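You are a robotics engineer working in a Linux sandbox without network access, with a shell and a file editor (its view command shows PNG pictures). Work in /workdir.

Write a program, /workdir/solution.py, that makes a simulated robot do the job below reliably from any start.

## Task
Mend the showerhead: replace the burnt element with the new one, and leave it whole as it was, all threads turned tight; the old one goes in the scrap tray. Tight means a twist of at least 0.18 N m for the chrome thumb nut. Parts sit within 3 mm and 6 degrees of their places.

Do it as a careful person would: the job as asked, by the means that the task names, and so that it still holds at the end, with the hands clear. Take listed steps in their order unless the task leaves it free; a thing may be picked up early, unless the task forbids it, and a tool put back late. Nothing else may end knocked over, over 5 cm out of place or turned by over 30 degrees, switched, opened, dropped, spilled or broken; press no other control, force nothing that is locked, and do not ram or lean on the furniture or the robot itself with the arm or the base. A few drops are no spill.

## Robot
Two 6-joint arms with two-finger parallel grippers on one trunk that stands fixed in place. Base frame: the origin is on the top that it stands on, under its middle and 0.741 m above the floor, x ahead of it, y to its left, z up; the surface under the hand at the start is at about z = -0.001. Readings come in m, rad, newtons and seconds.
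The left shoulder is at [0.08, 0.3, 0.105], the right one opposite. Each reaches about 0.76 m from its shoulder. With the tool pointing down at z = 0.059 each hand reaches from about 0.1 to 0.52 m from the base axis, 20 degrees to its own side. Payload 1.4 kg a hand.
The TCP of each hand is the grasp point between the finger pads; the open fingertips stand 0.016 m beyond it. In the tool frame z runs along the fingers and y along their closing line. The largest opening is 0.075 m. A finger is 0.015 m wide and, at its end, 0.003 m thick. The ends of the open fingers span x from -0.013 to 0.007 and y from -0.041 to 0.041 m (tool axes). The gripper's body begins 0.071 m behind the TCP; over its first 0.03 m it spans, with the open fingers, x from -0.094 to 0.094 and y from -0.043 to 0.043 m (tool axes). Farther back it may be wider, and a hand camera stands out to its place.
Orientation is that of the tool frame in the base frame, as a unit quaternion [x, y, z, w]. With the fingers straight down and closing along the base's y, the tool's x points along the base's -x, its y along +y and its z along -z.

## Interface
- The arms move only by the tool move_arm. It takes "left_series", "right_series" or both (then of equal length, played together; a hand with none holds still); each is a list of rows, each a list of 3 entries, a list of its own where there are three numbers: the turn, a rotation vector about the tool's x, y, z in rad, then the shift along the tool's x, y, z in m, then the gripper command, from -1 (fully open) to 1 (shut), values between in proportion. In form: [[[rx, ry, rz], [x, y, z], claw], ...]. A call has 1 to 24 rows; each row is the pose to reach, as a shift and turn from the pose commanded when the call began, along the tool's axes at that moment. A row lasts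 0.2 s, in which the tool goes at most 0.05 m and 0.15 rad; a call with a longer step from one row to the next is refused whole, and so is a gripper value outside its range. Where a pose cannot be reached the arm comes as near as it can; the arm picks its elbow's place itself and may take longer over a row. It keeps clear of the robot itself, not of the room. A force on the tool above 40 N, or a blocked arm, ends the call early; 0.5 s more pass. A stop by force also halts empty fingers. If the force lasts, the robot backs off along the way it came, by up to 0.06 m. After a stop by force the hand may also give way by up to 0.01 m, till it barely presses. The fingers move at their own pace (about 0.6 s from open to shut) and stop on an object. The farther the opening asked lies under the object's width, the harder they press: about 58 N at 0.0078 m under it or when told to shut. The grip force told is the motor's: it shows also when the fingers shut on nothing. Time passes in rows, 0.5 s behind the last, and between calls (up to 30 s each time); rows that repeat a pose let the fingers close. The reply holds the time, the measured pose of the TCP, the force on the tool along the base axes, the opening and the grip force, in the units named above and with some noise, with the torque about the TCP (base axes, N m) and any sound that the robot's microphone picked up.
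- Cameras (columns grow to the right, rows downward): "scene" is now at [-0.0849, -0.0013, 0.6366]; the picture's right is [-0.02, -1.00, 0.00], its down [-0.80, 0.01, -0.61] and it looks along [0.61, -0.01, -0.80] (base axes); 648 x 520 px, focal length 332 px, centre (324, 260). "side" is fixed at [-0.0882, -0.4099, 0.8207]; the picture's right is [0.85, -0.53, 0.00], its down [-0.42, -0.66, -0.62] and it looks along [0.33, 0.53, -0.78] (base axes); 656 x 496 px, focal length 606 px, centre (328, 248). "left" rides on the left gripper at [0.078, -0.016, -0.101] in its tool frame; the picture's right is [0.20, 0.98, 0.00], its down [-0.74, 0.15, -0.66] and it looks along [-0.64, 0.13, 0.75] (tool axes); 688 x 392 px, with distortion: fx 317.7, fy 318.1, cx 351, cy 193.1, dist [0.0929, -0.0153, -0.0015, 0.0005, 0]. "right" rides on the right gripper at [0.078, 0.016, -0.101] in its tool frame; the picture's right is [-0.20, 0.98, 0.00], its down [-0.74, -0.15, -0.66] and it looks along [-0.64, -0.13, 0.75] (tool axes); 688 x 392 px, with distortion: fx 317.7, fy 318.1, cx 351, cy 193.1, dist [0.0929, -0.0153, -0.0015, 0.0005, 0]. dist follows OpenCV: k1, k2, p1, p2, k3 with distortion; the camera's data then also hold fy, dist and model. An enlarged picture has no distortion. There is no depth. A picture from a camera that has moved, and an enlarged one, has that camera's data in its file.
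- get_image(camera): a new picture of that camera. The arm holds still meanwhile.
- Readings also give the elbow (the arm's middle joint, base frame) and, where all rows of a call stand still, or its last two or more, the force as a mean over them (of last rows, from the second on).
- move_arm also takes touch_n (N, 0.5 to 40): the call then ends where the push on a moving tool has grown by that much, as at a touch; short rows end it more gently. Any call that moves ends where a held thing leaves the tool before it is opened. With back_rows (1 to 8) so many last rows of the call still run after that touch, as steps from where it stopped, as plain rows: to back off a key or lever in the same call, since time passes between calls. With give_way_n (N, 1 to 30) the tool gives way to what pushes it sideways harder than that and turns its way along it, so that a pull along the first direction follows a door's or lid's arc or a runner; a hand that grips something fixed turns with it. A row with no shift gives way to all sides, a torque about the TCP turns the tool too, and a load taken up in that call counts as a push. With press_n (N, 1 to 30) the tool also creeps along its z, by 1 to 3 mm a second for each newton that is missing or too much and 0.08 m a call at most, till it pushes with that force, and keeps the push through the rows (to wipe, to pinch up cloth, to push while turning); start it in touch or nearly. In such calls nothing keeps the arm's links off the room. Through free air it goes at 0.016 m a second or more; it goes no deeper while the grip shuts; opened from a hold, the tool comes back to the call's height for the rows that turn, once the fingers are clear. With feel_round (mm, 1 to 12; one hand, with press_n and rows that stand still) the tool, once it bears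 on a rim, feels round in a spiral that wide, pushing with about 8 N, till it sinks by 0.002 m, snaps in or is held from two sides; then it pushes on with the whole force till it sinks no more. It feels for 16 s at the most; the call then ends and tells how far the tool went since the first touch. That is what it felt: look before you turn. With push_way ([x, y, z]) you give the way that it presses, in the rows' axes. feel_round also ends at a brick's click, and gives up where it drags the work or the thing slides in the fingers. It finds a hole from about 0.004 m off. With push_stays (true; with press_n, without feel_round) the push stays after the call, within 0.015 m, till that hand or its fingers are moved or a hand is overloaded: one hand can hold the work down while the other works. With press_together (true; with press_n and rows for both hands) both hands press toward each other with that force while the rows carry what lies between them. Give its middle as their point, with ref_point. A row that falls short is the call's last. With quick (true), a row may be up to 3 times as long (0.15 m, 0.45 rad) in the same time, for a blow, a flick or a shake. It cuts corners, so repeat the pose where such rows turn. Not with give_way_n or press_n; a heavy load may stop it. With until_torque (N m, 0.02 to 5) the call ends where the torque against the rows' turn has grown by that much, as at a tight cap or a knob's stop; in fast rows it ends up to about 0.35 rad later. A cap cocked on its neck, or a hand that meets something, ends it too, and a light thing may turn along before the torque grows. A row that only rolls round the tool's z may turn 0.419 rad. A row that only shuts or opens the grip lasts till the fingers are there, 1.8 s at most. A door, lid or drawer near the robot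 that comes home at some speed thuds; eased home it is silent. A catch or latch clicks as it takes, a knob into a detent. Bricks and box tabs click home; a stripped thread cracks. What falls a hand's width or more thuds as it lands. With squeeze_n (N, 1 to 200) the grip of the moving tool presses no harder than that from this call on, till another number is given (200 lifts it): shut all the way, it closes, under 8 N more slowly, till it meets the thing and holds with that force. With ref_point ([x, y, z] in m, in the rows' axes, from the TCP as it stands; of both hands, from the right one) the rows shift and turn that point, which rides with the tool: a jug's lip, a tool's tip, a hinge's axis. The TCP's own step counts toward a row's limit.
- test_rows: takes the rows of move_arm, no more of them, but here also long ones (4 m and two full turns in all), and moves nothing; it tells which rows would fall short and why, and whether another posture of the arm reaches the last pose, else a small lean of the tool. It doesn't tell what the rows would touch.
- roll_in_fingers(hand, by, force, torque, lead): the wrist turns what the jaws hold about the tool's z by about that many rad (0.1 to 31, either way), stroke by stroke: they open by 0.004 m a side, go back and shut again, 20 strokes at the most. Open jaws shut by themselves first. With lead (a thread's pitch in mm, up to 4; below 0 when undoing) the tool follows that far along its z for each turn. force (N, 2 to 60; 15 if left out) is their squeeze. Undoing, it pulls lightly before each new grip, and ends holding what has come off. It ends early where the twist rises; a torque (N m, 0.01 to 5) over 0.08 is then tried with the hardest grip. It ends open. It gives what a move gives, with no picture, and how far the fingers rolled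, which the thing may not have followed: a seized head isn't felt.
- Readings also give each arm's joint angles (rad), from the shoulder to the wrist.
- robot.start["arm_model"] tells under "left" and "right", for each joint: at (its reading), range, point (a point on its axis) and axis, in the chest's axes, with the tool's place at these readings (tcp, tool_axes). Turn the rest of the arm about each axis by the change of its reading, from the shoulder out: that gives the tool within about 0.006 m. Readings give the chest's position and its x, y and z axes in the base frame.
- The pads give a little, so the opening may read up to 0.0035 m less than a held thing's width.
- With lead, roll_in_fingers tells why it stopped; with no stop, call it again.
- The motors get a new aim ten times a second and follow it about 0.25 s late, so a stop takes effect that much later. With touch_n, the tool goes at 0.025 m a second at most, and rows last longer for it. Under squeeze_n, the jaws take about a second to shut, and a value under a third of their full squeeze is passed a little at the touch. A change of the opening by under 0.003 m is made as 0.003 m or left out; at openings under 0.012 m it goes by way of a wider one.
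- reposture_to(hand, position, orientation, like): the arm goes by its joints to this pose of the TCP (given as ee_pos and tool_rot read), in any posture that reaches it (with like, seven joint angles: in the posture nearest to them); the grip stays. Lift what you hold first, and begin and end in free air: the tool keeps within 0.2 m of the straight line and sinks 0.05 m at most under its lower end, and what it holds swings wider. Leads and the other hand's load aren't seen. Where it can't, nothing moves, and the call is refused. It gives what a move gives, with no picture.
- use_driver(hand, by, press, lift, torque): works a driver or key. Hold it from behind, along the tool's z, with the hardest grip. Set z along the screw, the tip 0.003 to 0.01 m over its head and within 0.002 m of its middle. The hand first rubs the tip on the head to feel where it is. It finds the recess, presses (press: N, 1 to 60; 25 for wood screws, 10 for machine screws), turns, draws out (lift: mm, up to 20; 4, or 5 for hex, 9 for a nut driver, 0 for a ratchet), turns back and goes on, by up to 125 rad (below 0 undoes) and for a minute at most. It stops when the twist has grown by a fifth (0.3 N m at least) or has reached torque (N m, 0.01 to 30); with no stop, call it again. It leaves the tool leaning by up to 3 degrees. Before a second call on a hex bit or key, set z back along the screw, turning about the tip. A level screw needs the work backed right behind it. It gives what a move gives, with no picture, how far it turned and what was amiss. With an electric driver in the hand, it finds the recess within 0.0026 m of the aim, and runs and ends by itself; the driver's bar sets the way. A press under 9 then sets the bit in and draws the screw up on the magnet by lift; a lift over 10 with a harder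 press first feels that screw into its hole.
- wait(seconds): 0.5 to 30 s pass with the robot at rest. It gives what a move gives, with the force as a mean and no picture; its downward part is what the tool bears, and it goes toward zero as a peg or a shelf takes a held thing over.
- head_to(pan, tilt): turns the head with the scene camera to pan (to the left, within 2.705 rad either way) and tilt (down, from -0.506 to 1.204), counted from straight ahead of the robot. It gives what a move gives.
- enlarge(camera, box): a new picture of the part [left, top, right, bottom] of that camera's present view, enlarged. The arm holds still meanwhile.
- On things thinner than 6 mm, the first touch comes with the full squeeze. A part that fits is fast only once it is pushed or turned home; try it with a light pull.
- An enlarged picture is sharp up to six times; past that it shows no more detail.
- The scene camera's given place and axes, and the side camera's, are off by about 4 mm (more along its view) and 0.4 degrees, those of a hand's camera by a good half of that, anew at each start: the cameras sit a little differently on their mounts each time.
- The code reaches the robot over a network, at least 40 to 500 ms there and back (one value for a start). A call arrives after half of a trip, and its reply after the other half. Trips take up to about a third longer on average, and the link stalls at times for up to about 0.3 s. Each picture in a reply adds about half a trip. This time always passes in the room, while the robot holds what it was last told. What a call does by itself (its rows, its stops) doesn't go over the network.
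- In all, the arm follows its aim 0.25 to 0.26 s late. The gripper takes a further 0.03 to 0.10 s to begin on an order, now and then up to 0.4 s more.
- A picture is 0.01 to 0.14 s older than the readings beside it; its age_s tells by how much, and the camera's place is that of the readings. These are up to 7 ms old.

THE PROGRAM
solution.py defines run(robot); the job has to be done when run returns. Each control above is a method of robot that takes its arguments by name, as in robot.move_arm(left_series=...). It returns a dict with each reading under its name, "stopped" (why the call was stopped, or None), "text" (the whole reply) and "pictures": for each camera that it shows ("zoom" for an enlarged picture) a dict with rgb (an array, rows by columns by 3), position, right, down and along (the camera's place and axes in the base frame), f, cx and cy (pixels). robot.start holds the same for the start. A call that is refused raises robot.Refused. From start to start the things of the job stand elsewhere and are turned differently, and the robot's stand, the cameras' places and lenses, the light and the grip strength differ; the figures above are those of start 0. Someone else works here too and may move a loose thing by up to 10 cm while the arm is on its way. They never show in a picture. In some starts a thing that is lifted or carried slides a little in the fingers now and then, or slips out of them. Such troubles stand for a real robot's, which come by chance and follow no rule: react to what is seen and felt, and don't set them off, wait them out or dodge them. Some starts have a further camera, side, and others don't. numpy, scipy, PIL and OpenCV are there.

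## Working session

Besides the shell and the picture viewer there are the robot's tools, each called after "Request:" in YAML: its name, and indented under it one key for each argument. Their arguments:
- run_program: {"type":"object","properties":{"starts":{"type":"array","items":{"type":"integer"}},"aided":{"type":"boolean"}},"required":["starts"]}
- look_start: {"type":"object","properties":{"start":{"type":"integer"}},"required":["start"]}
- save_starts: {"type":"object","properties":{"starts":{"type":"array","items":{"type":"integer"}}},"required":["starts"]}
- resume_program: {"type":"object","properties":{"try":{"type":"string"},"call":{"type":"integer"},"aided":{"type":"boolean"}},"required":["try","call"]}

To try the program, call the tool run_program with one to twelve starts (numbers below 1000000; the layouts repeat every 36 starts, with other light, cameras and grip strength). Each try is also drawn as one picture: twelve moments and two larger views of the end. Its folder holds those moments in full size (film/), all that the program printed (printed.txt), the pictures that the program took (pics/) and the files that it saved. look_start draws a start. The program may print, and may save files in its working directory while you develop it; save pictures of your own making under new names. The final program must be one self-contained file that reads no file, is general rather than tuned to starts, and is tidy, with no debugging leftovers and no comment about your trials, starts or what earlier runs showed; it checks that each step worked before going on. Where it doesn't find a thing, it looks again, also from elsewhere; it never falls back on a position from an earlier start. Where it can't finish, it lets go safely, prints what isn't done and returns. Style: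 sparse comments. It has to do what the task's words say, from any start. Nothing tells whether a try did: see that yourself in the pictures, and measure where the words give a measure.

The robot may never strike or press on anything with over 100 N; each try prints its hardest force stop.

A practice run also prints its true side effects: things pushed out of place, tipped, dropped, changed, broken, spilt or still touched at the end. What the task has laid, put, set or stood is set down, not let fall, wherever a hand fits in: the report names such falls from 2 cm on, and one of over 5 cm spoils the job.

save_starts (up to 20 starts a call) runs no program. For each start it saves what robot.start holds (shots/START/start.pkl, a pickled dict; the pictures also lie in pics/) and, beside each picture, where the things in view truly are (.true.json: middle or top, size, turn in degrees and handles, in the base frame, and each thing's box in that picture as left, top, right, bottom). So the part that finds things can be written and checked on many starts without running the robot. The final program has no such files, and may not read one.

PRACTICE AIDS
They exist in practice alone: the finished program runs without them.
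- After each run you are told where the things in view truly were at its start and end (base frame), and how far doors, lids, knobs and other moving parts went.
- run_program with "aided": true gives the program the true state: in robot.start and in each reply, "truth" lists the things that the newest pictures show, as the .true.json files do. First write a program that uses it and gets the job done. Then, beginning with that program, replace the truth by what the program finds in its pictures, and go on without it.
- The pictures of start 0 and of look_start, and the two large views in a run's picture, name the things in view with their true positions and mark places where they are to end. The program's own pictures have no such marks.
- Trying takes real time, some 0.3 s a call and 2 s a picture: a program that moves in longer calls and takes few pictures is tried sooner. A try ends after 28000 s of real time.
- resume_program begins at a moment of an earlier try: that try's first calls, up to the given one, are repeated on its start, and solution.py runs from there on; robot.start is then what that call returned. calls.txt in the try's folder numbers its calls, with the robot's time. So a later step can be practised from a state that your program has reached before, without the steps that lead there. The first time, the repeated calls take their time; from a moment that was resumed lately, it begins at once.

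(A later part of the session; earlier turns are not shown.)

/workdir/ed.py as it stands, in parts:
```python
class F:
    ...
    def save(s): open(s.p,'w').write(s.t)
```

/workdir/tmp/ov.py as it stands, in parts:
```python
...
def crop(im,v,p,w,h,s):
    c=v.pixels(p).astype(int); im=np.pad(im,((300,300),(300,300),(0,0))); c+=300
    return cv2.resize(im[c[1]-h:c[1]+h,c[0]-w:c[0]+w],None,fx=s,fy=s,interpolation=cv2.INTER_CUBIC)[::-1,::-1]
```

View /workdir/tmp/check152.png

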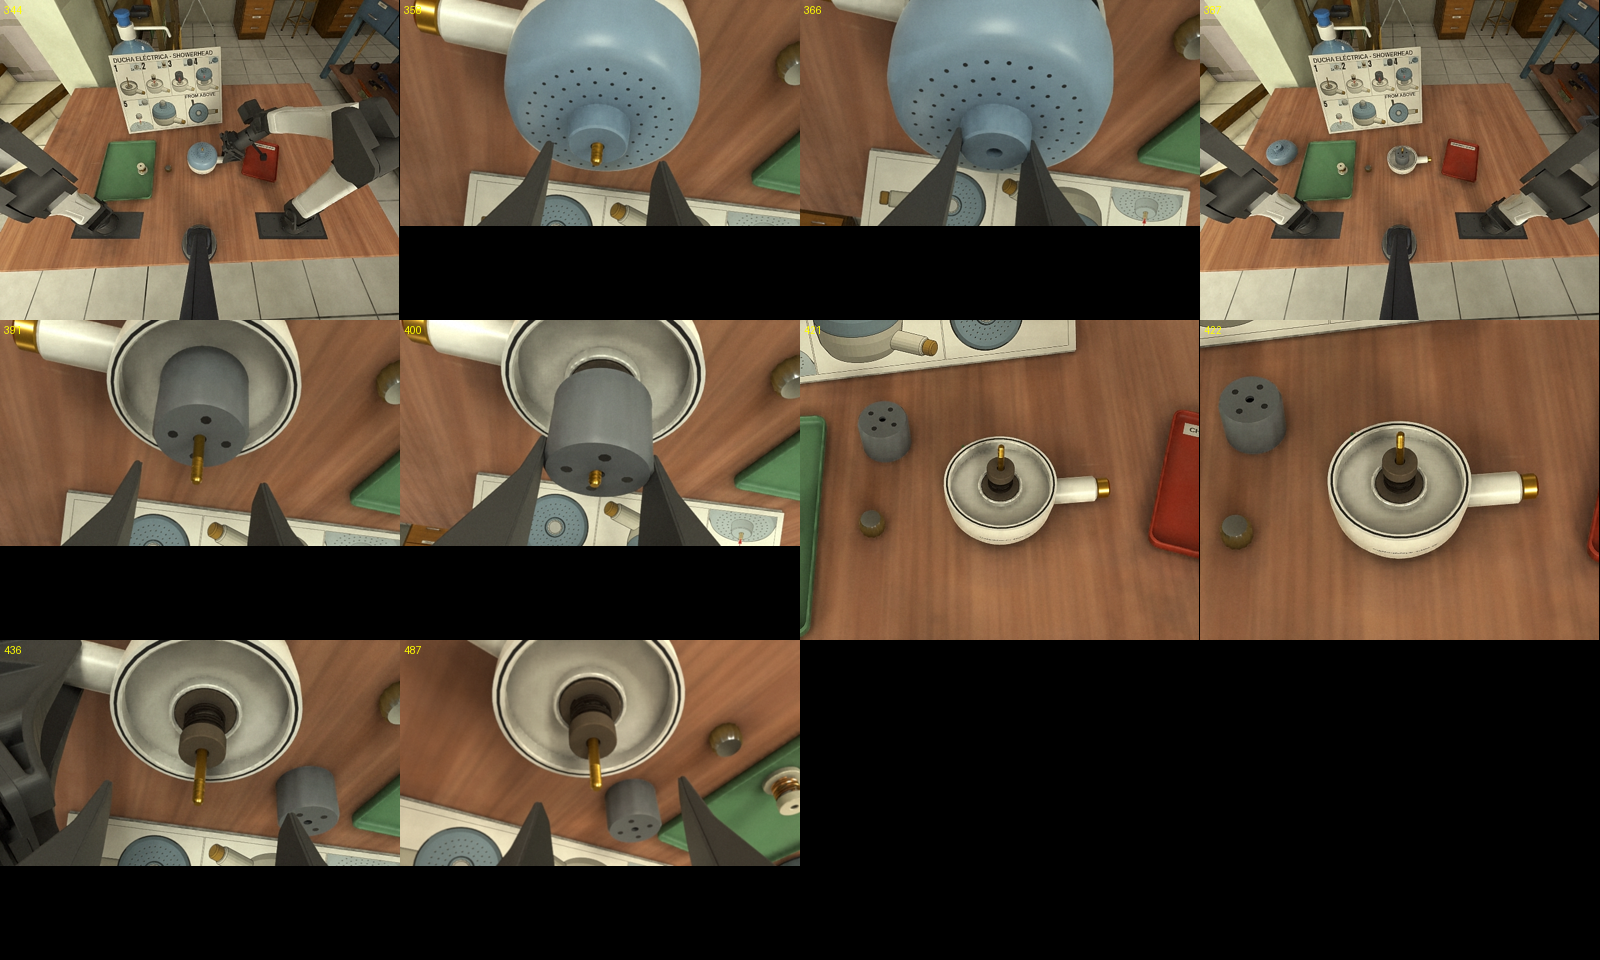

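```bash
cd /workdir && python - <<'E'
from PIL import Image
im=Image.new('RGB',(1500,500))
for i,n in enumerate(['07_728s','08_851s','11_1485s']):
    p=Image.open(f'runs/061_start152/film/{n}.png').convert('RGB')
    w,h=p.size
    cx,cy=int(w*0.51),int(h*0.49)
    r=int(w*0.08)
    im.paste(p.crop((cx-r,cy-r,cx+r,cy+r)).resize((500,500),Image.LANCZOS),(i*500,0))
im.save('tmp/check152b.png')
E
```

```text
(no output)
```

View /workdir/tmp/check152b.png

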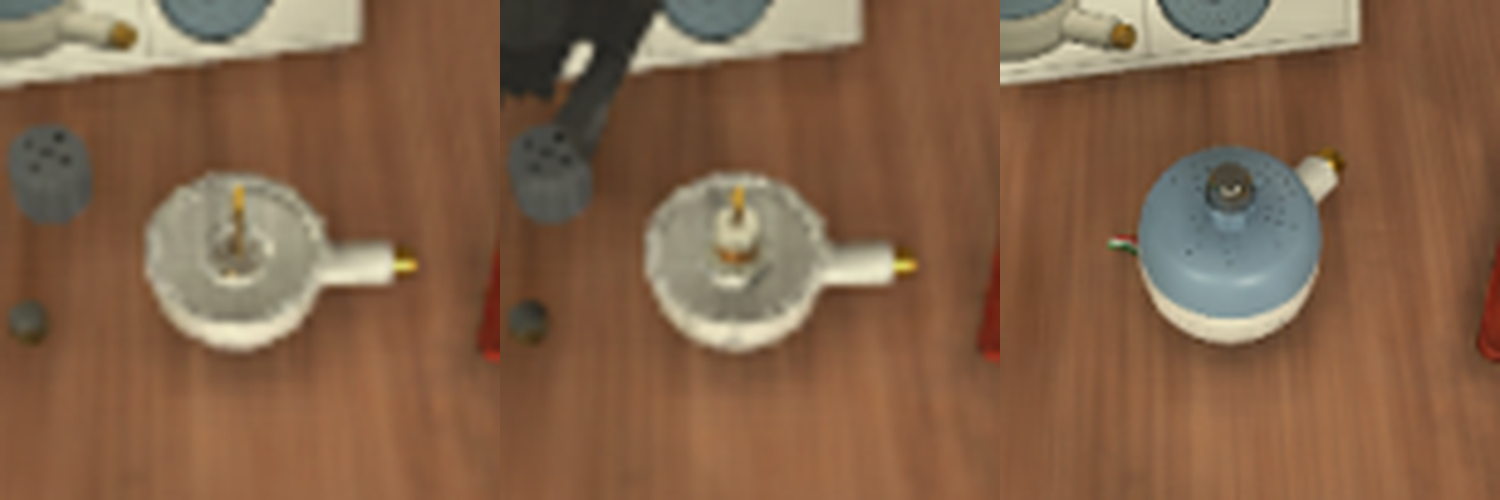

